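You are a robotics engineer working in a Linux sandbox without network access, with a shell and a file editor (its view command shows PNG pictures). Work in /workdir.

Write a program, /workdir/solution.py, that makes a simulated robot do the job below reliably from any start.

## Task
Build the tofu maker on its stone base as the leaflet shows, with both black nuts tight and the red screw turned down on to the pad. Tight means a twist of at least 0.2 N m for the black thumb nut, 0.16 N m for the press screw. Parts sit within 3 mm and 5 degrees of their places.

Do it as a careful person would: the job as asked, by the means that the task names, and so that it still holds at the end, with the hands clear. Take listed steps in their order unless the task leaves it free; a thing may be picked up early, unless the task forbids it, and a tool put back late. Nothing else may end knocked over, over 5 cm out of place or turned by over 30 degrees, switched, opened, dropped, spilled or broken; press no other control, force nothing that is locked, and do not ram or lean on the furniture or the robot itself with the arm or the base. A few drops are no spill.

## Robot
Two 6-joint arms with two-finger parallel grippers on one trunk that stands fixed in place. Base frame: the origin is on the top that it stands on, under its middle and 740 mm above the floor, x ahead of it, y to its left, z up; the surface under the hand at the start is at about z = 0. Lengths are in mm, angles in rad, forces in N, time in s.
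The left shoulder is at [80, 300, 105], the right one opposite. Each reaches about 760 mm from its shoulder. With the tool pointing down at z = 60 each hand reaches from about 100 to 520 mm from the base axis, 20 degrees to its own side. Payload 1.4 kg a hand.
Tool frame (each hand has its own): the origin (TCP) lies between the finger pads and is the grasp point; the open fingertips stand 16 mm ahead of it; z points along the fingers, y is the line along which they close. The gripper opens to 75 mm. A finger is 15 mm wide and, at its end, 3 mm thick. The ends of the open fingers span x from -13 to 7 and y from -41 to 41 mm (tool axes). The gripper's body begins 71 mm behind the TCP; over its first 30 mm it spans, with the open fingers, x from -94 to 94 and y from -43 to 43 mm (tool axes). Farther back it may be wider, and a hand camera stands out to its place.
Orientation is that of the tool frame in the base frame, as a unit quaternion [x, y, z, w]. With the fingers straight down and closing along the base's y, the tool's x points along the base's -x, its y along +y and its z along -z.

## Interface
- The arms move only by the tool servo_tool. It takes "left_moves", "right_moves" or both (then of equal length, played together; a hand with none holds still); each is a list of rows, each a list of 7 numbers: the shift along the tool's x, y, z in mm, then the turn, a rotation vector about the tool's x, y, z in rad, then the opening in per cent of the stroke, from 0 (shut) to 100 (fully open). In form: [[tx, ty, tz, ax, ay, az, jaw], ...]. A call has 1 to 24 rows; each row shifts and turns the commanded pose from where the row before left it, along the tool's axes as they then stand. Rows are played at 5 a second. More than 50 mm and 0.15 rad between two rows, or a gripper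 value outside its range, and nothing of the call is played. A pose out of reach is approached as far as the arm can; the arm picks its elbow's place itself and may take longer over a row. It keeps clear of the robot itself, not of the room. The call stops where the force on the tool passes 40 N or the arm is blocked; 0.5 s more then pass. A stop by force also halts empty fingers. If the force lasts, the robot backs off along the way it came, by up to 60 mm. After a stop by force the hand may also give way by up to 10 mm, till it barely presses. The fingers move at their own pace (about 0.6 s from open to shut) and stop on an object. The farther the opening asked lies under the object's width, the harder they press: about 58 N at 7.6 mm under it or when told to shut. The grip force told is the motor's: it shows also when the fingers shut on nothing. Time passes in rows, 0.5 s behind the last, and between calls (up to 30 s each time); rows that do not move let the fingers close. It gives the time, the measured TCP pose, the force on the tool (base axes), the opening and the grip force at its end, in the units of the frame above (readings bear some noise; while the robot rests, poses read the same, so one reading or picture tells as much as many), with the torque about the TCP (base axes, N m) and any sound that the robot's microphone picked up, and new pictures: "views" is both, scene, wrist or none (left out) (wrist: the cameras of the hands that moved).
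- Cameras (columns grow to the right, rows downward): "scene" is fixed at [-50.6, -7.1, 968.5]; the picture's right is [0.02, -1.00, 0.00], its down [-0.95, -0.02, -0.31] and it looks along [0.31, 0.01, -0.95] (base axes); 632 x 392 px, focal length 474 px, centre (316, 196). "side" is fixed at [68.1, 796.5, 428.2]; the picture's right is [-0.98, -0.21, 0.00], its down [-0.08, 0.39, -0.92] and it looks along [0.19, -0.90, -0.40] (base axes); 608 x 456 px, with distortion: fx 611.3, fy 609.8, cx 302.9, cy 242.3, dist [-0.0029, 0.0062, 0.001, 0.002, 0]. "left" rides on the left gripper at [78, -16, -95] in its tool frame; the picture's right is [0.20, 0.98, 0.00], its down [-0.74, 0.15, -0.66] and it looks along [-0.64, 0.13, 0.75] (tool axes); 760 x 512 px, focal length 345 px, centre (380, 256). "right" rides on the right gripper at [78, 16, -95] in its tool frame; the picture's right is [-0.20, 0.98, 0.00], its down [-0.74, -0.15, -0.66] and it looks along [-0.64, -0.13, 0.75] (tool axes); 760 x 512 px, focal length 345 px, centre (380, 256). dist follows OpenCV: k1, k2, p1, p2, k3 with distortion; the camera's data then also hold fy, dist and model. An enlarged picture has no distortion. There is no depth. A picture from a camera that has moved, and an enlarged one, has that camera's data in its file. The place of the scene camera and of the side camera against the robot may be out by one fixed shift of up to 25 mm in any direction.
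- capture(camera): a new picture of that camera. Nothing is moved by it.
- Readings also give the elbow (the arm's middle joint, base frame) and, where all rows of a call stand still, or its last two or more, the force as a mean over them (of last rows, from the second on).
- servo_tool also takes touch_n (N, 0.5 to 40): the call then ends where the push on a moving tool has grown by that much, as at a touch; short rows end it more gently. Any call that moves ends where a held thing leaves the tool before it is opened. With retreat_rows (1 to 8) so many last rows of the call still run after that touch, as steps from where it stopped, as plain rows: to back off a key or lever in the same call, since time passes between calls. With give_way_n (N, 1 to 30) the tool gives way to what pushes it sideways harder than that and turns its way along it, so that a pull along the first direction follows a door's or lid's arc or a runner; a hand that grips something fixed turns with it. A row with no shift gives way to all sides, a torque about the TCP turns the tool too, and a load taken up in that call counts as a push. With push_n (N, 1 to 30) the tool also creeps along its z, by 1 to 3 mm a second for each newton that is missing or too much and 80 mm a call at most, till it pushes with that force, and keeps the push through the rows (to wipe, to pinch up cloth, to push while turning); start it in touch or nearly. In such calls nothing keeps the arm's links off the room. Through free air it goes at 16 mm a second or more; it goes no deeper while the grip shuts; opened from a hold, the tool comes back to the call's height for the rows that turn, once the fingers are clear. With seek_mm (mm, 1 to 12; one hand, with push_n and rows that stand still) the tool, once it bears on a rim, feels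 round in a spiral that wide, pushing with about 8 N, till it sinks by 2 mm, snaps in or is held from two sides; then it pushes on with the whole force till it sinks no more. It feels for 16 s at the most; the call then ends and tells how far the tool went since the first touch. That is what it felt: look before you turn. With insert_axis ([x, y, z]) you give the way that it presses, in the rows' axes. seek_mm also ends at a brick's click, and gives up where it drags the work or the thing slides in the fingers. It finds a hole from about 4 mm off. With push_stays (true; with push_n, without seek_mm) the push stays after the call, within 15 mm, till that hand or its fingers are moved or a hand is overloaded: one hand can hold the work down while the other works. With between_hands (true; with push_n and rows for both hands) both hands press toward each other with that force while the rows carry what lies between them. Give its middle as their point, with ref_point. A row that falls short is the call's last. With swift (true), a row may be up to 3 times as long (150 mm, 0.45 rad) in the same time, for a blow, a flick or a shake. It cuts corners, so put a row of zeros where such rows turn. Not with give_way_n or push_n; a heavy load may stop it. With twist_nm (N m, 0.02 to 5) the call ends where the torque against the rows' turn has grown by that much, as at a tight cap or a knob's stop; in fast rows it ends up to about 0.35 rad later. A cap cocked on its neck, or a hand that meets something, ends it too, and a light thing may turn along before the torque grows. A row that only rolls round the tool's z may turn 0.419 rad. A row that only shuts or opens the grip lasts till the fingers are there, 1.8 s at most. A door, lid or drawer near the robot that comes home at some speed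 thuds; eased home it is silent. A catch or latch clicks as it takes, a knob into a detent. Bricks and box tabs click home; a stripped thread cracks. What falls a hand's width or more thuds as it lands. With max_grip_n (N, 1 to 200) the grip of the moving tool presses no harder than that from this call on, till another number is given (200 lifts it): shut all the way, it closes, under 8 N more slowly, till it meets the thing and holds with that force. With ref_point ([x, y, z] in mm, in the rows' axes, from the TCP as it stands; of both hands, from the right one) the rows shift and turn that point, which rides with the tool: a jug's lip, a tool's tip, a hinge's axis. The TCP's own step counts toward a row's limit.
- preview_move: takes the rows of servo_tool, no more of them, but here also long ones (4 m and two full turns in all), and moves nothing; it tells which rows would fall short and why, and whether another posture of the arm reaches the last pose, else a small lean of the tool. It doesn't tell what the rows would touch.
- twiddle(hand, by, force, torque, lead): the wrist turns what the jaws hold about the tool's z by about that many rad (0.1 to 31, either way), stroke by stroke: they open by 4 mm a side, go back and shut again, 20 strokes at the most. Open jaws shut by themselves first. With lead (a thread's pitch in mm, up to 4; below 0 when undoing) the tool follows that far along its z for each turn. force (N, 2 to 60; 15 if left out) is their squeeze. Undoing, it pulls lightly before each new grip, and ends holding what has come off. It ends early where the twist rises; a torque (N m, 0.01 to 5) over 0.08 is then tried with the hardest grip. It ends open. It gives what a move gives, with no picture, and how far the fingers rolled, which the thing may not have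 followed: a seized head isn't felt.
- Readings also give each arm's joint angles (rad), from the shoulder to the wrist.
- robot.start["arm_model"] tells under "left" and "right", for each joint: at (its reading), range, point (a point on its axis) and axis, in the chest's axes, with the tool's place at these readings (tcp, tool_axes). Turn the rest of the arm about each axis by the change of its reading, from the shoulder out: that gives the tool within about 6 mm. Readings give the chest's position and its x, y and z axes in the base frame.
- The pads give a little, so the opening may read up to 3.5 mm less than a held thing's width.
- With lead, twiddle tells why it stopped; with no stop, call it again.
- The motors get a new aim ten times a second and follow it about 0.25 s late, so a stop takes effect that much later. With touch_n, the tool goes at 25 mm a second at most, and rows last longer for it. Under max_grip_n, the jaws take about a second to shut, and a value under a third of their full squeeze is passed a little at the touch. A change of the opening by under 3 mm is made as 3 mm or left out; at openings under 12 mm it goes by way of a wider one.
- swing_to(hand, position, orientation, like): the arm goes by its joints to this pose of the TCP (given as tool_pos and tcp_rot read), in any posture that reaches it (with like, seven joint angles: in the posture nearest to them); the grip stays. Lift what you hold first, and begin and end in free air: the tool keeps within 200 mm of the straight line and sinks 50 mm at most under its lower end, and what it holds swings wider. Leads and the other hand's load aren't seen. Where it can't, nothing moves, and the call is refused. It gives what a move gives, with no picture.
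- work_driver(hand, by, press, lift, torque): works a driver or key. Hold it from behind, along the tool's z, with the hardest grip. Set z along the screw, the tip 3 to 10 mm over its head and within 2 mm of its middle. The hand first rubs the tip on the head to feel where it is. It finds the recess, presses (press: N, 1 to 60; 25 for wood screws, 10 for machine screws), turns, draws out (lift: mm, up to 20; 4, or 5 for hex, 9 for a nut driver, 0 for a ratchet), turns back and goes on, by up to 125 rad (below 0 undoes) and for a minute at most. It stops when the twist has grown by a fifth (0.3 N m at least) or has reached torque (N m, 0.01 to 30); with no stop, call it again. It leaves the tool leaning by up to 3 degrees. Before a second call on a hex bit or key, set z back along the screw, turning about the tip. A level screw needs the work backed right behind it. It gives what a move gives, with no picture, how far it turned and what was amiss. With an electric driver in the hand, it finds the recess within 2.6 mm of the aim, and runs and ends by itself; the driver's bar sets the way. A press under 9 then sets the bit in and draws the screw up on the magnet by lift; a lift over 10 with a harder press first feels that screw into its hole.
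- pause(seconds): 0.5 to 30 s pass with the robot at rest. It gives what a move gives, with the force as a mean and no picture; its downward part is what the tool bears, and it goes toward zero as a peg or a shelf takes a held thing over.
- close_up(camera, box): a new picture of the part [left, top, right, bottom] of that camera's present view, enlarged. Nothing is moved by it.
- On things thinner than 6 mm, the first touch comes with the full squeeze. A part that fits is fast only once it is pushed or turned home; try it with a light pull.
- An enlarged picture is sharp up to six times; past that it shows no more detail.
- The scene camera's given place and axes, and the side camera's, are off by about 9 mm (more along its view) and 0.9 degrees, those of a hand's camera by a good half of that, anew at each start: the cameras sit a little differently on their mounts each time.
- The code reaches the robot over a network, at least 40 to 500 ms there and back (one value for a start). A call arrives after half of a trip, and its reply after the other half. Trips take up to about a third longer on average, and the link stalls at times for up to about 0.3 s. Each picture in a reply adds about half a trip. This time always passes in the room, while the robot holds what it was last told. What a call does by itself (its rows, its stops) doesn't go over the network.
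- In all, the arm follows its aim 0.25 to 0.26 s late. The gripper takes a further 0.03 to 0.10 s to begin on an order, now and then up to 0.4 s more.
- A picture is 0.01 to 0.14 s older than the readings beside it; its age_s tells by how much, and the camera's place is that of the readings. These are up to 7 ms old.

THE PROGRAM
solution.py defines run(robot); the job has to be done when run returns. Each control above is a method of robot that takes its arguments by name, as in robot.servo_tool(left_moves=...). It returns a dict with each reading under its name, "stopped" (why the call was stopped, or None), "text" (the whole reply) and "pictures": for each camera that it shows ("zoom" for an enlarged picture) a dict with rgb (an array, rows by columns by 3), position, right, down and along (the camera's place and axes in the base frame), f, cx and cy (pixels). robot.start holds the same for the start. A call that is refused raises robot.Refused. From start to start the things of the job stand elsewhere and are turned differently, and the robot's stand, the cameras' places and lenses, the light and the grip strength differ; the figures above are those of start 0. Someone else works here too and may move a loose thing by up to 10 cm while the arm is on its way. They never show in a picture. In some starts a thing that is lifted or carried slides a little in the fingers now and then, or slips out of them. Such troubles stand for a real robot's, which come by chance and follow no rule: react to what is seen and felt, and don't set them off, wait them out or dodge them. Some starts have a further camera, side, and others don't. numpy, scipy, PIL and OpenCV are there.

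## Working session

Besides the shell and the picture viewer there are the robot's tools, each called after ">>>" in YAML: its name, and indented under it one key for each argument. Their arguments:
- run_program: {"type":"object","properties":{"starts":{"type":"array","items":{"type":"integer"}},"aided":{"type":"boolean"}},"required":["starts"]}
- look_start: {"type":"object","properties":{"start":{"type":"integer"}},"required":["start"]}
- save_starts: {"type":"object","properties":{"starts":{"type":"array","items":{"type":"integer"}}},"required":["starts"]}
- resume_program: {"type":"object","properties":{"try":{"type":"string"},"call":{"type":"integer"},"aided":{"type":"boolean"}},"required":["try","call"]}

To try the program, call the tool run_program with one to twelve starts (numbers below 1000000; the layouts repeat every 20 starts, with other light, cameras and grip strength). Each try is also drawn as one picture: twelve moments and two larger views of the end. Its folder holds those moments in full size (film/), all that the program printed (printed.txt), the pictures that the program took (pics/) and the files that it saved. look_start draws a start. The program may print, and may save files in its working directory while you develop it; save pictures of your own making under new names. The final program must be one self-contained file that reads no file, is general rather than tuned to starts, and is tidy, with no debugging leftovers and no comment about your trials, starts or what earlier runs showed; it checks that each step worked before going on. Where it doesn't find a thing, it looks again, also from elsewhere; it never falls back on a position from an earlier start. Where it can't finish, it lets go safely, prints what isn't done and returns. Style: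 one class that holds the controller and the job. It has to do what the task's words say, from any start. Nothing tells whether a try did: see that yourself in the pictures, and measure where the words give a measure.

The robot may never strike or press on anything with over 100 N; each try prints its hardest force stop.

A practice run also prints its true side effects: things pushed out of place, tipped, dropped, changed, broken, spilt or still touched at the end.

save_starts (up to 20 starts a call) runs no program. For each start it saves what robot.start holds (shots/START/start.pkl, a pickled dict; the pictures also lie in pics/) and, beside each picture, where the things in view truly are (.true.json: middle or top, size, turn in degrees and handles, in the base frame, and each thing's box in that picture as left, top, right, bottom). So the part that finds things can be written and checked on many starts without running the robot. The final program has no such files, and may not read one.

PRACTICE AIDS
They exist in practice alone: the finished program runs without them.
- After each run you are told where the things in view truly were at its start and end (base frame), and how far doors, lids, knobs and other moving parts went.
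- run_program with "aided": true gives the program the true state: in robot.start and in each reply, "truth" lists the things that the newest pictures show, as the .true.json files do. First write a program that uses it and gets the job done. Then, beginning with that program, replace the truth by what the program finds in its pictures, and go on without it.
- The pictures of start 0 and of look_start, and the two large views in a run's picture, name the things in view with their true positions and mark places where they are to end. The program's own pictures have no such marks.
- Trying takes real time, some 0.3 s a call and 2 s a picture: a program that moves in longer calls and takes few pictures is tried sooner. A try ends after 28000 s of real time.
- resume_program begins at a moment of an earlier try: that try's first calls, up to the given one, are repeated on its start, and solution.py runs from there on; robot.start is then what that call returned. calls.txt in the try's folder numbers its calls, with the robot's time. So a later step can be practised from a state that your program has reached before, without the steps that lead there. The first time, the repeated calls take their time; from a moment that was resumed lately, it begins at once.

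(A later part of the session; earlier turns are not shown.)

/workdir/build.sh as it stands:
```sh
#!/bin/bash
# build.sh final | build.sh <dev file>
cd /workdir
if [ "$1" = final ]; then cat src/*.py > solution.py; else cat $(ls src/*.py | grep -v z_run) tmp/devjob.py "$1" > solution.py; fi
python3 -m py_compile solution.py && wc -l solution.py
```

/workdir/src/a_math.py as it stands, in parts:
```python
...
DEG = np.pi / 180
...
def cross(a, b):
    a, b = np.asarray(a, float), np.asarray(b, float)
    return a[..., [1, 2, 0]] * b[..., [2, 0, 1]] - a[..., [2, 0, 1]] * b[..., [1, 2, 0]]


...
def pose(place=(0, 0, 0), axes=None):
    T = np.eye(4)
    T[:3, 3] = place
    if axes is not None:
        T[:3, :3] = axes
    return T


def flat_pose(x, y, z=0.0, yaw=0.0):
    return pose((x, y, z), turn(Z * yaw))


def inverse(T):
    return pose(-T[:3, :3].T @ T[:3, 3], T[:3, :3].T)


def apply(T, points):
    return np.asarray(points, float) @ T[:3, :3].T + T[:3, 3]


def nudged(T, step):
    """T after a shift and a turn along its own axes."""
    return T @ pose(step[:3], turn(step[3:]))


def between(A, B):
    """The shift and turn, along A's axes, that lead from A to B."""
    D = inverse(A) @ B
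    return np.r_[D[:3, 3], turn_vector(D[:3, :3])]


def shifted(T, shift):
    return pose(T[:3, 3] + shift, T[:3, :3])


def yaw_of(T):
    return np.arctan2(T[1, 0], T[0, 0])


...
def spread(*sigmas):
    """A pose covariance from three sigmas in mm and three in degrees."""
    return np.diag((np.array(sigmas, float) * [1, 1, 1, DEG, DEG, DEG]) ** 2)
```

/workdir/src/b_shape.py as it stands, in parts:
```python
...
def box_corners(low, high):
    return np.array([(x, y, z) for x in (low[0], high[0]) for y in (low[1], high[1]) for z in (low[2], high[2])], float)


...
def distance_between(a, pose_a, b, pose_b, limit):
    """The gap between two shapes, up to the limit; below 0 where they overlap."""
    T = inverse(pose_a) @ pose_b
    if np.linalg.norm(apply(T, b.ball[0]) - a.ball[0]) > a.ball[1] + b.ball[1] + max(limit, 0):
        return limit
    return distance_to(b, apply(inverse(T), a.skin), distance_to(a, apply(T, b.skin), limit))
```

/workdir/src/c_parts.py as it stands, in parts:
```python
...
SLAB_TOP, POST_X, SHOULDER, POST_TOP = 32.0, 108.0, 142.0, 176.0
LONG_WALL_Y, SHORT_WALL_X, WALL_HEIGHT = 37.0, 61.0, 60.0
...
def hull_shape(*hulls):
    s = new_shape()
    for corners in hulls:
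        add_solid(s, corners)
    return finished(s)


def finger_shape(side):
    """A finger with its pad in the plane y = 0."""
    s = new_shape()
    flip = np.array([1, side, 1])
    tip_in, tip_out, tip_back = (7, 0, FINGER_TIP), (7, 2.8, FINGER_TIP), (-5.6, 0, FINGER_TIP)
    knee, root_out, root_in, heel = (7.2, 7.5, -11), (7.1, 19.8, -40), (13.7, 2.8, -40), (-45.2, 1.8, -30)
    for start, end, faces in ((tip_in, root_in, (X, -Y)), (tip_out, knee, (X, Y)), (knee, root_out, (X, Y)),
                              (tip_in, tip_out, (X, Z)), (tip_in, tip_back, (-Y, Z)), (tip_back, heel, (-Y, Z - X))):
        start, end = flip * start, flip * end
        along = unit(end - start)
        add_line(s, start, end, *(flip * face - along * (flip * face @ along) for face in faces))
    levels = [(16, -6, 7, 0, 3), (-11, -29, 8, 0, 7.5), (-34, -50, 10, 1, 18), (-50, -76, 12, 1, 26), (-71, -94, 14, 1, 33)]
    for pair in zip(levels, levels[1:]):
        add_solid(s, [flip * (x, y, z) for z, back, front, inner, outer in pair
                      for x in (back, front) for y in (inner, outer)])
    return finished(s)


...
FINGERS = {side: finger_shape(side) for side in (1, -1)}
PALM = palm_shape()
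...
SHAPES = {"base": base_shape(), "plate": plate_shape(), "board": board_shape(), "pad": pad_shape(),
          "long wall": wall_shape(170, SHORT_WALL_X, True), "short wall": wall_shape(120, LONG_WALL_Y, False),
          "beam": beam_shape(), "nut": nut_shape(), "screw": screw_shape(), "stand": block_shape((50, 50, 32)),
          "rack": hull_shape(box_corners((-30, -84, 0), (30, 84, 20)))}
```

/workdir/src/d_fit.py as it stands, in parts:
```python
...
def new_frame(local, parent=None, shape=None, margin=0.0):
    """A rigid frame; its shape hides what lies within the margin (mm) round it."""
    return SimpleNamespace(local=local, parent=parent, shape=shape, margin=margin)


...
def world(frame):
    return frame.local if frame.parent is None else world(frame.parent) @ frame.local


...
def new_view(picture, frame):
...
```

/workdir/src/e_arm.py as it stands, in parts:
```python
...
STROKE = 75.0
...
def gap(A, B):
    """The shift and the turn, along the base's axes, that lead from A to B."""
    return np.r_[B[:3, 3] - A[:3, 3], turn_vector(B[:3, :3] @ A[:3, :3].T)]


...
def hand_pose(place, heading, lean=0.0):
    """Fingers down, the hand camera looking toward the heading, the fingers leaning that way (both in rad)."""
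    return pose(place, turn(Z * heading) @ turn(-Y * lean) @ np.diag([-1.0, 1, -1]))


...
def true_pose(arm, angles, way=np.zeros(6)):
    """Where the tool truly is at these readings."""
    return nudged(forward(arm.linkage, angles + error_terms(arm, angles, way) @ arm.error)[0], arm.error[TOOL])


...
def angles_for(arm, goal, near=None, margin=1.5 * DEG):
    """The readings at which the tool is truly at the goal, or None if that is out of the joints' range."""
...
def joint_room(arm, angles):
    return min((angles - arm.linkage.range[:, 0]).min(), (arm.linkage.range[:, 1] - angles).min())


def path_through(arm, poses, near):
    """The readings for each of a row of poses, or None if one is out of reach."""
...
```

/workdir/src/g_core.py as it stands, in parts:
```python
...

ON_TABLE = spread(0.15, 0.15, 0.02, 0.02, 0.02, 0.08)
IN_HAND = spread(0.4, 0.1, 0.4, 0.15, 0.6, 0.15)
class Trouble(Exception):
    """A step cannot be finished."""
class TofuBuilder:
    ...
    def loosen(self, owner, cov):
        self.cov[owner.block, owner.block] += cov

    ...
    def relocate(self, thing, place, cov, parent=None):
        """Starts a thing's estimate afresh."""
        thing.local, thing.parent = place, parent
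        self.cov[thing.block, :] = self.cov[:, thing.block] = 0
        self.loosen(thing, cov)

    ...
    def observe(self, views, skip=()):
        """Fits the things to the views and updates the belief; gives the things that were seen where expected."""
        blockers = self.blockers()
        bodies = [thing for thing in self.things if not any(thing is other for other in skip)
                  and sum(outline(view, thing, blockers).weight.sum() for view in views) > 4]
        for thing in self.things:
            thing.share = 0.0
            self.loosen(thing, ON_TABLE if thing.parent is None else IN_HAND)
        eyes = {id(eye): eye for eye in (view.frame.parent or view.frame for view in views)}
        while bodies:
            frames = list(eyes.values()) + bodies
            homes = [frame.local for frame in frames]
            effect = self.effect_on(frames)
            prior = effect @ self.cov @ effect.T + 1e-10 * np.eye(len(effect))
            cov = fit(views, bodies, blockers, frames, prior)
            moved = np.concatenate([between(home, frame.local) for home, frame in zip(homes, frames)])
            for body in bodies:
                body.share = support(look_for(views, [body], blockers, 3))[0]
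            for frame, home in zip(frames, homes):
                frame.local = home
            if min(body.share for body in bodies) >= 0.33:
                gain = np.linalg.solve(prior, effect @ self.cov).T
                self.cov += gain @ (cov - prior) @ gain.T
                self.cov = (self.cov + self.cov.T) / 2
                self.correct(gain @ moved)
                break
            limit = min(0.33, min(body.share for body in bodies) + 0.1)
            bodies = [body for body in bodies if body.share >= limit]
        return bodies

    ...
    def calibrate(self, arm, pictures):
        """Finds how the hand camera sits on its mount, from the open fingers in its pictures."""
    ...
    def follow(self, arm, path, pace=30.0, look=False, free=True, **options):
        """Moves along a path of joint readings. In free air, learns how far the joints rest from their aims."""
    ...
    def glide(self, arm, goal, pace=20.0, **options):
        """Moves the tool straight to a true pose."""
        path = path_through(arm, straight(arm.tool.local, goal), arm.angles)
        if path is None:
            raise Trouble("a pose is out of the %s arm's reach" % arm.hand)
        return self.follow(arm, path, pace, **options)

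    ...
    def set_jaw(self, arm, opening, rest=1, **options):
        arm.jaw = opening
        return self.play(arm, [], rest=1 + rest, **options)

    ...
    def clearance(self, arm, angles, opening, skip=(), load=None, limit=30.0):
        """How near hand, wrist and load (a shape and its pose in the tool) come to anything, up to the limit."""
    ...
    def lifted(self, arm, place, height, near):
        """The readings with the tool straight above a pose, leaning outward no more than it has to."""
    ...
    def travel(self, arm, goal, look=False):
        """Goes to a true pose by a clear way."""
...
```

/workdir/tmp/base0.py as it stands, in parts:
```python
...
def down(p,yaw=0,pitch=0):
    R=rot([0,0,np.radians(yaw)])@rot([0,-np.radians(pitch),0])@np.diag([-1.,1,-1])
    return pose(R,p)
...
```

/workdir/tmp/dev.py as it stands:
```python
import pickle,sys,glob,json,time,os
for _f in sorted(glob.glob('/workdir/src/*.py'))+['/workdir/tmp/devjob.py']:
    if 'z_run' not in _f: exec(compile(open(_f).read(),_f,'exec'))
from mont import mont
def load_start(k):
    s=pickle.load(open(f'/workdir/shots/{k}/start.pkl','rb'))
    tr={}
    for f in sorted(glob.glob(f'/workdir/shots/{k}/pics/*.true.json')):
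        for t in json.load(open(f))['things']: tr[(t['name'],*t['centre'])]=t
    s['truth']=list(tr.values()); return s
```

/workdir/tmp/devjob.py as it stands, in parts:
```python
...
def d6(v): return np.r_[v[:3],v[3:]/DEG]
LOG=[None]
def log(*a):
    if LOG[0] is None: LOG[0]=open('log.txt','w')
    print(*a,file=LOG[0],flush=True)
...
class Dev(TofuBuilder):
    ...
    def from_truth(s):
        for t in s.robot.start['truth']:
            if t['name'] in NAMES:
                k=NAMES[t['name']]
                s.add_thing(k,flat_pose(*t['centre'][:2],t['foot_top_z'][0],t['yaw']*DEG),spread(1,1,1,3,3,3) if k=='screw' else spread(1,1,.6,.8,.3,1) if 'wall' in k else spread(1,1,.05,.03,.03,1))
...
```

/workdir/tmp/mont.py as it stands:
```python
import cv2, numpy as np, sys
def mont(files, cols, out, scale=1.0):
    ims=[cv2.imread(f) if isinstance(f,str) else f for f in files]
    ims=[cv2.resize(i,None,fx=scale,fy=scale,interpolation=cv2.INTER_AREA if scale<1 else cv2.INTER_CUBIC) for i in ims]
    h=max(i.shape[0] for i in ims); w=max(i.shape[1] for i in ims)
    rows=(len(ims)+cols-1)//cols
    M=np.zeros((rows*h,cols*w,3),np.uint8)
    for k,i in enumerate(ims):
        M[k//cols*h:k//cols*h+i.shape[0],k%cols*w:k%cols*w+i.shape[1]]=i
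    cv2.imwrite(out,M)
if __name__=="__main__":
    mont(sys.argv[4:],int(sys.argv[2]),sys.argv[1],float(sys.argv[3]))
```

```bash
cd /workdir
python3 - <<'EOF'
p='/workdir/src/a_math.py'; s=open(p).read()
s+='''

def carried(cov, T):
    """A pose covariance along a frame's axes, given along the axes of a frame that rides on it at T."""
    R = T[:3, :3].T
    M = np.block([[R, R @ cross(T[:3, 3], np.eye(3))], [np.zeros((3, 3)), R]])
    return M @ cov @ M.T
'''
open(p,'w').write(s)
p='/workdir/src/c_parts.py'; s=open(p).read()
s=s.replace("levels = [(16, -6, 7, 0, 3)","levels = [(17, -6, 7, 0, 3)")
open(p,'w').write(s)
p='/workdir/src/g_core.py'; s=open(p).read()
s=s.replace("self.loosen(thing, ON_TABLE if thing.parent is None else IN_HAND)","self.loosen(thing, ON_TABLE if thing.parent is None else carried(IN_HAND, thing.local))")
s=s.replace('''ON_TABLE = spread(''','''# How each part is held: its width and the TCP's height in it, the turns that it looks the same after, the hand's
# leans and its shifts along the part; then how high over its place it first meets something.
EVERY_WAY = range(0, 360, 15)
HOLDS = {
    "plate": SimpleNamespace(width=60, height=19.5, spins=(0, 180), leans=(0, 10, 20, 30), shifts=(0, -3), entry=9),
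    "long wall": SimpleNamespace(width=12, height=56, spins=(0, 180), leans=(0, 10, 20), shifts=(0,), entry=12),
    "short wall": SimpleNamespace(width=12, height=56, spins=(0, 180), leans=(0, 10, 20), shifts=(0, 24), entry=60),
    "board": SimpleNamespace(width=22, height=32, spins=(0, 180), leans=(0, 10, 20), shifts=(0,), entry=12),
    "pad": SimpleNamespace(width=28, height=20, spins=EVERY_WAY, leans=(0, 10, 20), shifts=(0,), entry=8),
    "beam": SimpleNamespace(width=30, height=20, spins=(0, 180), leans=(15, 20, 25, 30), shifts=(0, -30), entry=34),
    "nut": SimpleNamespace(width=25.5, height=20, spins=EVERY_WAY, leans=(25,), shifts=(-4,), entry=14),
    "screw": SimpleNamespace(width=39, height=68, spins=range(0, 360, 60), leans=(30,), shifts=(-3,), entry=34)}

ON_TABLE = spread(''')
open(p,'w').write(s)
EOF
cat > src/h_handle.py <<'EOF'

    # ------------------------------------------------------------ picking and placing

    def room_for(self, arm, tool, opening, skip, rises):
        """The clearance and the joints' room with the tool at a pose and at heights above it; None if out of reach."""
        least, room, angles = 12.0, np.inf, None
        for rise in rises:
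            angles = angles_for(arm, shifted(tool, Z * rise), angles, 2.5 * DEG)
            if angles is None:
                return None
            room = min(room, joint_room(arm, angles))
        for rise in rises:
            angles = angles_for(arm, shifted(tool, Z * rise), angles)
            least = self.clearance(arm, angles, opening, skip, None, least)
        return least, room

    def plan_hold(self, arm, thing, place, goal, entry=0.0):
        """The best way for an arm to take a thing at one pose and set it at another, or None."""
        spec = HOLDS[thing.kind]
        wide, narrow = min(STROKE, spec.width + 18), spec.width + 8
        best = None
        for lean in spec.leans:
            for shift in spec.shifts:
                grip = hand_pose((shift, 0, spec.height), 0, lean * DEG)
                ends = []
                for where, opening, rises in ((place, wide, (0, 25, 50)), (goal, narrow, (0, entry / 2, entry + 8))):
                    options = [(-np.inf, None)]
                    for spin in spec.spins:
                        turned = flat_pose(0, 0, 0, spin * DEG)
                        room = self.room_for(arm, where @ turned @ grip, opening, [thing], rises)
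                        if room and room[0] > 2:
                            options.append((-30 / room[0] - 15 * DEG / room[1], turned))
                    ends.append(max(options, key=lambda option: option[0]))
                merit = ends[0][0] + ends[1][0] - 0.05 * lean - 0.02 * abs(shift)
                if merit > (best.merit if best else -np.inf):
                    best = SimpleNamespace(merit=merit, grip=grip, take=ends[0][1], put=ends[1][1], wide=wide)
        return best

    def steer(self, arm, wanted, within, tries=5, pace=12.0):
        """Looks and corrects till the tool is near the pose that wanted() gives: within (level mm, upright mm, deg)."""
        for attempt in range(tries + 1):
            miss = gap(arm.tool.local, wanted())
            if (np.array([np.hypot(*miss[:2]), abs(miss[2]), np.linalg.norm(miss[3:]) / DEG]) < within).all():
                return True
            if attempt < tries:
                self.glide(arm, wanted(), pace, look=True)
        return False

    def pick(self, arm, thing, hold):
        """Takes a thing and lifts it; tells whether it is in the hand."""
        def over(rise):
            return lambda: shifted(thing.local @ hold.take @ hold.grip, Z * rise)

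        arm.jaw = hold.wide
        self.travel(arm, over(50)(), look=True)
        self.steer(arm, over(25), (2.5, 4, 2))
        self.steer(arm, over(0), (2, 1.5, 1.5))
        self.set_jaw(arm, 0, rest=2)
        slide = between(np.eye(4), inverse(arm.tool.local) @ thing.local @ hold.take @ hold.grip) * (1, 0, 1, 0, 1, 0)
        in_hand = nudged(np.eye(4), slide) @ inverse(hold.grip)
        self.relocate(thing, in_hand, carried(spread(1.2, 0.5, 1.2, 1, 2, 1), in_hand), arm.tool)
        arm.held = thing
        self.glide(arm, shifted(arm.tool.local, Z * 35), 10, look=True)
        return True

    def tool_for(self, arm, goal, rise=0.0):
        """The tool's pose that brings what it holds to a goal, or that far above it."""
        return shifted(goal @ inverse(arm.held.local), Z * rise)

    def let_go(self, arm, spread_mm=8.0):
        """Opens the fingers, rises, and looks at what was set down."""
        thing = arm.held
        self.glide(arm, arm.tool.local, free=False)
        self.set_jaw(arm, min(STROKE, arm.opening + spread_mm + 2), rest=2)
        self.relocate(thing, world(thing), spread(1.5, 1.5, 1.5, 1.5, 1.5, 1.5))
        arm.held = None
        self.glide(arm, true_pose(arm, self.lifted(arm, arm.tool.local, arm.tool.local[2, 3] + 35, arm.angles)), 10, look=True)

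    def lower(self, arm, goal, entry):
        """Lowers what is held into the place that goal() gives; tells whether it got there."""
        self.travel(arm, self.tool_for(arm, goal(), entry + 8), look=True)
        self.steer(arm, lambda: self.tool_for(arm, goal(), entry + 3), (0.8, 1.5, 0.6))
        stuck = 0
        while stuck < 10:
            height = world(arm.held)[2, 3] - goal()[2, 3]
            step = 6 if stuck else 10
            if stuck:
                size = 1.0 + 0.5 * stuck
                ring = [shifted(self.tool_for(arm, goal(), height - step), size * np.array([np.cos(a), np.sin(a), 0]))
                        for a in np.arange(9) * np.pi / 4 + stuck]
                self.follow(arm, path_through(arm, ring + [self.tool_for(arm, goal(), height - step)], arm.angles), 3, True, False)
            else:
                self.glide(arm, self.tool_for(arm, goal(), max(height - step, -4)), 3, look=True, free=False)
            miss = gap(goal(), world(arm.held))
            log("   lower", stuck, d6(miss), arm.force)
            if miss[2] < 0.8:
                return True
            stuck = stuck + 1 if height - miss[2] < 2 else 0
        return False

    def stand_down(self, arm, goal):
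        """Sets what is held on the table."""
        self.travel(arm, self.tool_for(arm, goal, 25), look=True)
        self.steer(arm, lambda: self.tool_for(arm, goal, 5), (3, 2.5, 1))
        for _ in range(4):
            self.glide(arm, self.tool_for(arm, goal, -3), 3, look=True, free=False)
            if world(arm.held)[2, 3] < 0.8:
                break
        self.let_go(arm)

    def park(self, arm):
        side = 1 if arm is self.left else -1
        goal = hand_pose((290, side * 370, 220), side * 10 * DEG, 22 * DEG)
        if np.linalg.norm(goal[:3, 3] - arm.tool.local[:3, 3]) > 30:
            self.travel(arm, goal)

    def plan_ferry(self, thing, goal):
        """A free spot on the table where the right hand can set a thing for the left hand, and the right hand's hold."""
        spots = []
        for x in np.arange(120, 361, 20.0):
            for y in np.arange(-140, 61, 20.0):
                for yaw in np.arange(0, 180, 30) * DEG if len(HOLDS[thing.kind].spins) == 2 else [0.0]:
                    spot, room = flat_pose(x, y, 0, yaw), 40.0
                    reach = max(np.hypot(x - 60, y - 300), np.hypot(x - 60, y + 300))
                    for body in self.things + self.obstacles:
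                        if body is not thing:
                            room = distance_between(body.shape, world(body), thing.shape, spot, room)
                    if room > 12:
                        spots.append((reach + 2000 / room, spot))
        plans = []
        for cost, spot in sorted(spots, key=lambda entry: entry[0])[:150]:
            taking = self.plan_hold(self.left, thing, spot, goal, HOLDS[thing.kind].entry)
            bringing = taking and self.plan_hold(self.right, thing, thing.local, spot, 17)
            if bringing:
                plans.append((taking.merit + bringing.merit - cost / 100, spot, bringing))
                if len(plans) == 8:
                    break
        if not plans:
            raise Trouble("there is no spot where both hands reach the " + thing.kind)
        return max(plans, key=lambda plan: plan[0])[1:]

    def fetch(self, thing, goal):
        """Gets a thing into the left hand, by way of the right one if need be; gives the hold."""
        hold = self.plan_hold(self.left, thing, thing.local, goal, HOLDS[thing.kind].entry)
        if hold is None:
            spot, hold = self.plan_ferry(thing, goal)
            log("ferry", spot[:2, 3], yaw_of(spot) / DEG, hold.merit)
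            self.park(self.left)
            self.pick(self.right, thing, hold)
            self.stand_down(self.right, spot @ hold.put)
            hold = self.plan_hold(self.left, thing, thing.local, goal, HOLDS[thing.kind].entry)
        log("hold", thing.kind, hold.merit, hold.grip[:3, 3], np.arccos(-hold.grip[2, 2]) / DEG)
        self.park(self.right)
        self.pick(self.left, thing, hold)
        return hold

    def set_in(self, kind, goal):
        """Fetches a part and sets it at the place that goal() gives."""
        thing = max(self.named(kind, False), key=lambda thing: thing.local[1, 3])
        hold = self.fetch(thing, goal())
        done = self.lower(self.left, lambda: goal() @ hold.put, HOLDS[kind].entry)
        self.let_go(self.left)
        thing.placed = True
        log("SET", kind, done, d6(gap(goal() @ hold.put, thing.local)))

    def named(self, kind, placed=None):
        return [thing for thing in self.things if thing.kind == kind and placed in (None, thing.placed)]

    # ------------------------------------------------------------ the job

    def on_base(self, x, y, z, yaw=0.0):
        return self.named("base")[0].local @ flat_pose(x, y, z, yaw)

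    def over_base(self, thing, point=(0, 0, 0)):
        """Where a point of a thing lies in the base's frame."""
        return apply(inverse(self.on_base(0, 0, 0)) @ world(thing), point)

    def plate_place(self):
        return self.on_base(0, 0, SLAB_TOP)

    def long_wall_place(self, side):
        """Midway between plate and rail, and in line with the other long wall."""
        others = [self.over_base(wall)[0] for wall in self.named("long wall", True)]
        plate = self.over_base(self.named("plate")[0])
        return self.on_base(np.clip(sum(others[:1]), -1, 1), side * LONG_WALL_Y + np.clip(plate[1], -1, 1) / 2, SLAB_TOP)

    def short_wall_place(self, end):
        """Across the notches of both long walls."""
        notches = [max((self.over_base(wall, (way * SHORT_WALL_X, 0, 45)) for way in (1, -1)), key=lambda p: end * p[0])
                   for wall in self.named("long wall")]
        middle, across = np.mean(notches, axis=0), notches[0] - notches[1]
        return self.on_base(*middle[:2], SLAB_TOP, np.arctan2(across[1], across[0]))

    def board_place(self):
        x, y = (np.mean([self.over_base(wall, Z * 55)[axis] for wall in self.named(kind)])
                for axis, kind in enumerate(("short wall", "long wall")))
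        return self.on_base(x, y, SLAB_TOP + WALL_HEIGHT - 12)

    def pad_place(self):
        return self.on_base(*self.over_base(self.named("board")[0], Z * 32)[:2], SLAB_TOP + WALL_HEIGHT + 20)

    def beam_place(self):
        return self.on_base(0, 0, SHOULDER)
EOF
cat >> tmp/devjob.py <<'EOF'
    def begin(s):
        s.from_truth(); L,R=s.arms; st=s.robot.start
        s.obstacles.append(new_frame(np.eye(4),None,hull_shape([(x,y,z) for y in(-340,190) for x,z in((500,0),(700,0),(650,265),(700,265))],box_corners((-55,-55,0),(55,55,100)),box_corners((-80,-30,0),(30,30,400)))))
        for a in s.arms: log('mount',s.calibrate(a,[st['pictures'][a.hand]]),a.camera.local[:3,3])
        for a in s.arms: s.observe([new_view(st['pictures'][a.hand],a.camera)])
        s.travel(R,hand_pose((220,-260,200),10*DEG,20*DEG),True); s.park(R)
        s.travel(L,hand_pose((260,160,220),-20*DEG,22*DEG),True)
    def dump(s,name):
        r=s.robot; s.robot=None; v=[(a,a.__dict__.pop('view',None)) for a in s.arms]
        pickle.dump(s.__dict__,open(name+'.pkl','wb')); s.robot=r; log('DUMP',name,'call',r.n); print('dump',name,r.n)
        for a,x in v: a.view=x
    def load(s,f):
        r=s.robot; s.__dict__.update(pickle.load(open(f,'rb'))); s.robot=r; s.left,s.right=s.arms
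        for t in s.things: t.shape=SHAPES[t.kind]
EOF
cat > tmp/t2.py <<'EOF'
def run(robot):
    s=Dev(robot)
    try:
        s.begin()
        s.set_in('plate',s.plate_place); s.dump('plate')
        for side in (1,-1): s.set_in('long wall',lambda:s.long_wall_place(side))
        s.dump('long')
        for end in (1,-1): s.set_in('short wall',lambda:s.short_wall_place(end))
        s.dump('short')
        s.set_in('board',s.board_place); s.set_in('pad',s.pad_place); s.dump('pad')
        s.set_in('beam',s.beam_place); s.dump('beam')
    except Exception: traceback.print_exc(file=LOG[0]); traceback.print_exc()
EOF
./build.sh tmp/t2.py; cd tmp; cat > x.py <<'EOF'
from dev import *
for k in (1,13,4):
    st=load_start(k); s=Dev(SimpleNamespace(start=st,Refused=Exception)); s.from_truth(); L,R=s.arms
    t=time.time()
    for kind,goal in (('plate',s.plate_place()),('board',s.on_base(0,0,80)),('pad',s.on_base(0,0,112)),('beam',s.beam_place()),('short wall',s.on_base(61,0,32,np.pi/2)),('long wall',s.on_base(0,37,32)),('nut',s.on_base(108,0,162)),('screw',s.on_base(0,0,128))):
        th=s.named(kind)[0]; h=s.plan_hold(L,th,th.local,goal,HOLDS[kind].entry)
        if h is None:
            s.things=[x for x in s.things if x.kind!='plate']
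            spot,h=s.plan_ferry(th,goal); print('ferry',spot[:2,3],yaw_of(spot)/DEG,end=' ')
        print(kind,round(h.merit,2),h.grip[:3,3],round(np.arccos(-h.grip[2,2])/DEG),round(time.time()-t,1))
EOF
python3 x.py
```

```text
1266 solution.pyTraceback (most recent call last):
  File "/workdir/tmp/x.py", line 1, in <module>
    from dev import *
  File "/workdir/tmp/dev.py", line 3, in <module>
    if 'z_run' not in _f: exec(compile(open(_f).read(),_f,'exec'))
                               ~~~~~~~^^^^^^^^^^^^^^^^^^^^^^^^^^^
  File "/workdir/src/h_handle.py", line 4
    def room_for(self, arm, tool, opening, skip, rises):
IndentationError: unexpected indent
```

```bash
cd /workdir/tmp && python3 - <<'EOF'
s=open('dev.py').read()
i=s.index('for _f in'); j=s.index('from mont')
s=s[:i]+'''_src=''.join(open(_f).read() for _f in sorted(glob.glob('/workdir/src/*.py'))+['/workdir/tmp/devjob.py'] if 'z_run' not in _f)
open('/workdir/tmp/all.py','w').write(_src); exec(compile(_src,'/workdir/tmp/all.py','exec'))
'''+s[j:]
open('dev.py','w').write(s)
EOF
python3 x.py
```

```text
plate -17.89 [-3.   0.  19.5] 0 0.2
board -8.02 [ 0.  0. 32.] 0 0.3
pad -6.89 [ 0.  0. 20.] 20 2.4
beam -8.73 [ 0.  0. 20.] 30 2.6Traceback (most recent call last):
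  File "/workdir/tmp/x.py", line 9, in <module>
    spot,h=s.plan_ferry(th,goal); print('ferry',spot[:2,3],yaw_of(spot)/DEG,end=' ')
           ~~~~~~~~~~~~^^^^^^^^^
  File "/workdir/tmp/all.py", line 1126, in plan_ferry
    raise Trouble("there is no spot where both hands reach the " + thing.kind)
dev.Trouble: there is no spot where both hands reach the short wall
```

```bash
cd /workdir/tmp && cat > x.py <<'EOF'
from dev import *
st=load_start(1); s=Dev(SimpleNamespace(start=st,Refused=Exception)); s.from_truth(); L,R=s.arms
B=s.named('base')[0]
def parts(T,op): 
    return [round(distance_between(B.shape,B.local,sh,pl,30),1) for sh,pl in ((FINGERS[1],T@pose(Y*op/2)),(FINGERS[-1],T@pose(-Y*op/2)),(PALM,T),(L.lens.shape,T))]
for e in (1,-1):
  for sh in (0,20,24,30):
    for h in (56,60):
        T=s.on_base(61*e,0,32,np.pi/2)@hand_pose((sh,0,h),0,0)
        print(e,sh,h,[parts(shifted(T,Z*r),20) for r in (0,30,68)],[None if (a:=angles_for(L,shifted(T,Z*r))) is None else round(joint_room(L,a)/DEG,1) for r in (0,30,68)])
for sh in (0,-3,3): print(parts(s.plate_place()@hand_pose((sh,0,19.5),0,0),68),parts(s.plate_place()@hand_pose((sh,0,25),0,0),68))
EOF
python3 x.py | sed 's/np.float64//g'
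```

```text
1 0 56 [[30, (0.1), (0.0), 30], [30, (4.4), (13.0), 30], [30, (19.9), 30, 30]] [(14.4), (7.5), None]
1 0 60 [[30, (0.1), (0.0), 30], [30, (4.9), (17.0), 30], [30, (21.5), 30, 30]] [(13.5), (6.5), None]
1 20 56 [[30, (3.1), (9.0), 30], [30, (5.3), (13.0), 30], [30, (19.9), 30, 30]] [(12.3), (5.3), None]
1 20 60 [[30, (2.6), (9.0), 30], [30, (6.2), (17.0), 30], [30, (21.5), 30, 30]] [(11.4), (4.3), None]
1 24 56 [[30, (5.6), (13.0), (29.5)], [30, (7.8), (14.0), 30], [30, (19.9), 30, 30]] [(11.9), (4.8), None]
1 24 60 [[30, (6.1), (13.0), 30], [30, (8.2), (17.0), 30], [30, (21.5), 30, 30]] [(11.0), (3.8), None]
1 30 56 [[30, (10.1), (17.0), (28.3)], [30, (13.3), (19.0), 30], [30, (20.4), 30, 30]] [(11.2), (4.0), None]
1 30 60 [[30, (10.5), (19.0), 30], [30, (13.7), (19.0), 30], [30, (21.6), 30, 30]] [(10.2), (2.9), None]
-1 0 56 [[(0.1), 30, (0.0), 30], [(4.4), 30, (13.0), 30], [(19.9), 30, 30, 30]] [(19.2), (12.5), (3.7)]
-1 0 60 [[(0.1), 30, (0.0), 30], [(4.9), 30, (17.0), 30], [(21.5), 30, 30, 30]] [(18.4), (11.6), (2.8)]
-1 20 56 [[(3.1), 30, (9.0), 30], [(5.3), 30, (13.0), 30], [(19.9), 30, 30, 30]] [(18.0), (11.3), (2.4)]
-1 20 60 [[(2.6), 30, (9.0), 30], [(6.2), 30, (17.0), 30], [(21.5), 30, 30, 30]] [(17.1), (10.4), None]
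-1 24 56 [[(5.6), 30, (13.0), 30], [(7.8), 30, (14.0), 30], [(19.9), 30, 30, 30]] [(17.7), (11.0), (2.1)]
-1 24 60 [[(6.1), 30, (13.0), 30], [(8.2), 30, (17.0), 30], [(21.5), 30, 30, 30]] [(16.9), (10.1), None]
-1 30 56 [[(10.1), 30, (17.0), 30], [(13.3), 30, (19.0), 30], [(20.4), 30, 30, 30]] [(17.3), (10.6), (1.5)]
-1 30 60 [[(10.5), 30, (19.0), 30], [(13.7), 30, (19.0), 30], [(21.6), 30, 30, 30]] [(16.4), (9.6), None]
[(2.5), (2.5), (6.5), (5.8)] [(6.3), (6.3), (6.5), (5.8)]
[(2.5), (2.5), (9.5), (4.2)] [(6.3), (6.3), (9.5), (5.2)]
[(2.5), (2.5), (3.5), (6.6)] [(6.3), (6.3), (3.5), (6.6)]
```

```bash
cd /workdir && python3 - <<'EOF'
p='/workdir/src/g_core.py'; s=open(p).read()
s=s.replace('leans=(0, 10, 20), shifts=(0, 24), entry=60','leans=(0, 4, 8), shifts=(26, 32), entry=60')
open(p,'w').write(s)
p='/workdir/src/h_handle.py'; s=open(p).read()
s=s.replace('(0, 25, 50)), (goal, narrow, (0, entry / 2, entry + 8))','(4, 25, 50)), (goal, narrow, (4, entry / 2, entry + 8))')
open(p,'w').write(s)
EOF
./build.sh tmp/t2.py; cd tmp; cat > x.py <<'EOF'
from dev import *
for k in (1,13,4):
    st=load_start(k); s=Dev(SimpleNamespace(start=st,Refused=Exception)); s.from_truth(); L,R=s.arms
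    t=time.time()
    for kind,goal in (('plate',s.plate_place()),('board',s.on_base(0,0,80)),('pad',s.on_base(0,0,112)),('beam',s.beam_place()),('short wall',s.on_base(61,0,32,np.pi/2)),('long wall',s.on_base(0,37,32)),('nut',s.on_base(108,0,162)),('screw',s.on_base(0,0,128))):
        th=s.named(kind)[0]; h=s.plan_hold(L,th,th.local,goal,HOLDS[kind].entry)
        if h is None:
            s.things=[x for x in s.things if x.kind!='plate']
            try: spot,h=s.plan_ferry(th,goal); print('ferry',spot[:2,3],round(yaw_of(spot)/DEG),end=' ')
            except Trouble as e: print(e); continue
        print(kind,round(h.merit,2),h.grip[:3,3],round(np.arccos(-h.grip[2,2])/DEG),round(time.time()-t,1))
EOF
python3 x.py
```

```text
1266 solution.py
plate -10.98 [ 0.   0.  19.5] 0 0.2
board -7.48 [ 0.  0. 32.] 10 0.3
pad -6.89 [ 0.  0. 20.] 20 1.4
beam -8.73 [ 0.  0. 20.] 30 1.6
ferry [120.   0.] 90 short wall -7.21 [26.  0. 56.] 8 5.4
ferry [120.   0.] 60 long wall -6.62 [ 0.  0. 56.] 10 7.8
nut -7.57 [-4.  0. 20.] 25 8.1
screw -7.72 [-3.  0. 68.] 30 8.1
ferry [120. -40.] 90 plate -10.82 [ 0.   0.  19.5] 10 6.9
board -7.44 [ 0.  0. 32.] 10 7.0
pad -6.89 [ 0.  0. 20.] 20 8.0
beam -10.94 [ 0.  0. 20.] 30 8.2
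ferry [120. -20.] 30 short wall -7.2 [26.  0. 56.] 8 13.2
ferry [160.   0.] 30 long wall -6.72 [ 0.  0. 56.] 10 16.7
nut -7.8 [-4.  0. 20.] 25 17.3
screw -7.71 [-3.  0. 68.] 30 17.3
plate -14.03 [-3.   0.  19.5] 0 0.4
board -7.38 [ 0.  0. 32.] 10 0.7
pad -6.92 [ 0.  0. 20.] 20 1.9
beam -10.66 [ 0.  0. 20.] 30 2.1
ferry [120.   0.] 0 short wall -7.25 [26.  0. 56.] 4 5.6
ferry [120.   0.] 0 long wall -6.8 [ 0.  0. 56.] 0 7.8
nut -7.67 [-4.  0. 20.] 25 8.2
screw -8.38 [-3.  0. 68.] 30 8.2
```

```bash
cd /workdir && sed -i 's/for x in np.arange(120, 361, 20.0)/for x in np.arange(170, 361, 20.0)/' src/h_handle.py && ./build.sh tmp/t2.py
```

```text
1266 solution.py
```

>>> run_program:
  starts: [1]
  aided: true

```text
start 1: the program ran to its end; ended at 282 s after 114 calls; force stops 0; side effects: none; picture: runs/010_start1/film.png
truly, at the start (base frame, mm): tofu maker base middle [331.0, 126.0, 88.0], turned -90.0 degrees; drain plate middle [260.0, -80.0, 6.0], turned -102.0 degrees; long mould wall middle [324.0, -277.0, 40.0], turned -2.0 degrees; short mould wall middle [327.0, -189.0, 40.0], turned -2.0 degrees; long mould wall middle [323.0, -321.0, 40.0], turned -2.0 degrees; short mould wall middle [325.0, -233.0, 40.0], turned -2.0 degrees; pressing board middle [185.0, 210.0, 20.0], turned -74.0 degrees; pressure pad middle [181.0, -17.0, 8.0], turned -82.0 degrees; cross beam middle [449.0, 133.0, 10.0], turned -89.0 degrees; black thumb nut middle [405.0, -52.0, 8.0], turned -109.0 degrees; black thumb nut middle [456.0, -91.0, 8.0], turned -97.0 degrees; press screw middle [365.0, 339.0, 41.0], turned -98.0 degrees; screw stand middle [365.0, 339.0, 16.0], turned -98.0 degrees; drying rack middle [325.0, -255.0, 10.0], turned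 -2.0 degrees; green leaf glass middle [305.0, 460.0, 38.0], turned -90.0 degrees; amber tea flask middle [210.0, 460.0, 33.0], turned -90.0 degrees
truly, at the end (base frame, mm): tofu maker base middle [331.0, 126.0, 88.0], turned -90.0 degrees; drain plate middle [332.0, 126.0, 38.0], turned -90.0 degrees; long mould wall middle [219.0, -21.0, 6.0], turned 95.0 degrees; short mould wall middle [327.0, -189.0, 40.0], turned -2.0 degrees; long mould wall middle [237.0, -24.0, 28.0], turned 92.0 degrees; short mould wall middle [325.0, -233.0, 40.0], turned -2.0 degrees; pressing board middle [185.0, 210.0, 20.0], turned -74.0 degrees; pressure pad middle [174.0, -17.0, 8.0], turned -80.0 degrees; cross beam middle [449.0, 133.0, 10.0], turned -89.0 degrees; black thumb nut middle [405.0, -52.0, 8.0], turned -109.0 degrees; black thumb nut middle [456.0, -91.0, 8.0], turned -97.0 degrees; press screw middle [365.0, 339.0, 41.0], turned -98.0 degrees; drying rack middle [325.0, -255.0, 10.0], turned -2.0 degrees; screw stand middle [365.0, 339.0, 16.0], turned -98.0 degrees; green leaf glass middle [305.0, 460.0, 38.0], turned -90.0 degrees; amber tea flask middle [210.0, 460.0, 33.0], turned -90.0 degrees
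dump plate 24
dump long 114
Traceback (most recent call last):
  File "solution.py", line 1262, in run
    for end in (1,-1): s.set_in('short wall',lambda:s.short_wall_place(end))
                       ~~~~~~~~^^^^^^^^^^^^^^^^^^^^^^^^^^^^^^^^^^^^^^^^^^^^^
  File "solution.py", line 1147, in set_in
    hold = self.fetch(thing, goal())
  File "solution.py", line 1133, in fetch
    spot, hold = self.plan_ferry(thing, goal)
                 ~~~~~~~~~~~~~~~^^^^^^^^^^^^^
  File "solution.py", line 1126, in plan_ferry
    raise Trouble("there is no spot where both hands reach the " + thing.kind)
<run_path>.Trouble: there is no spot where both hands reach the short wall
```

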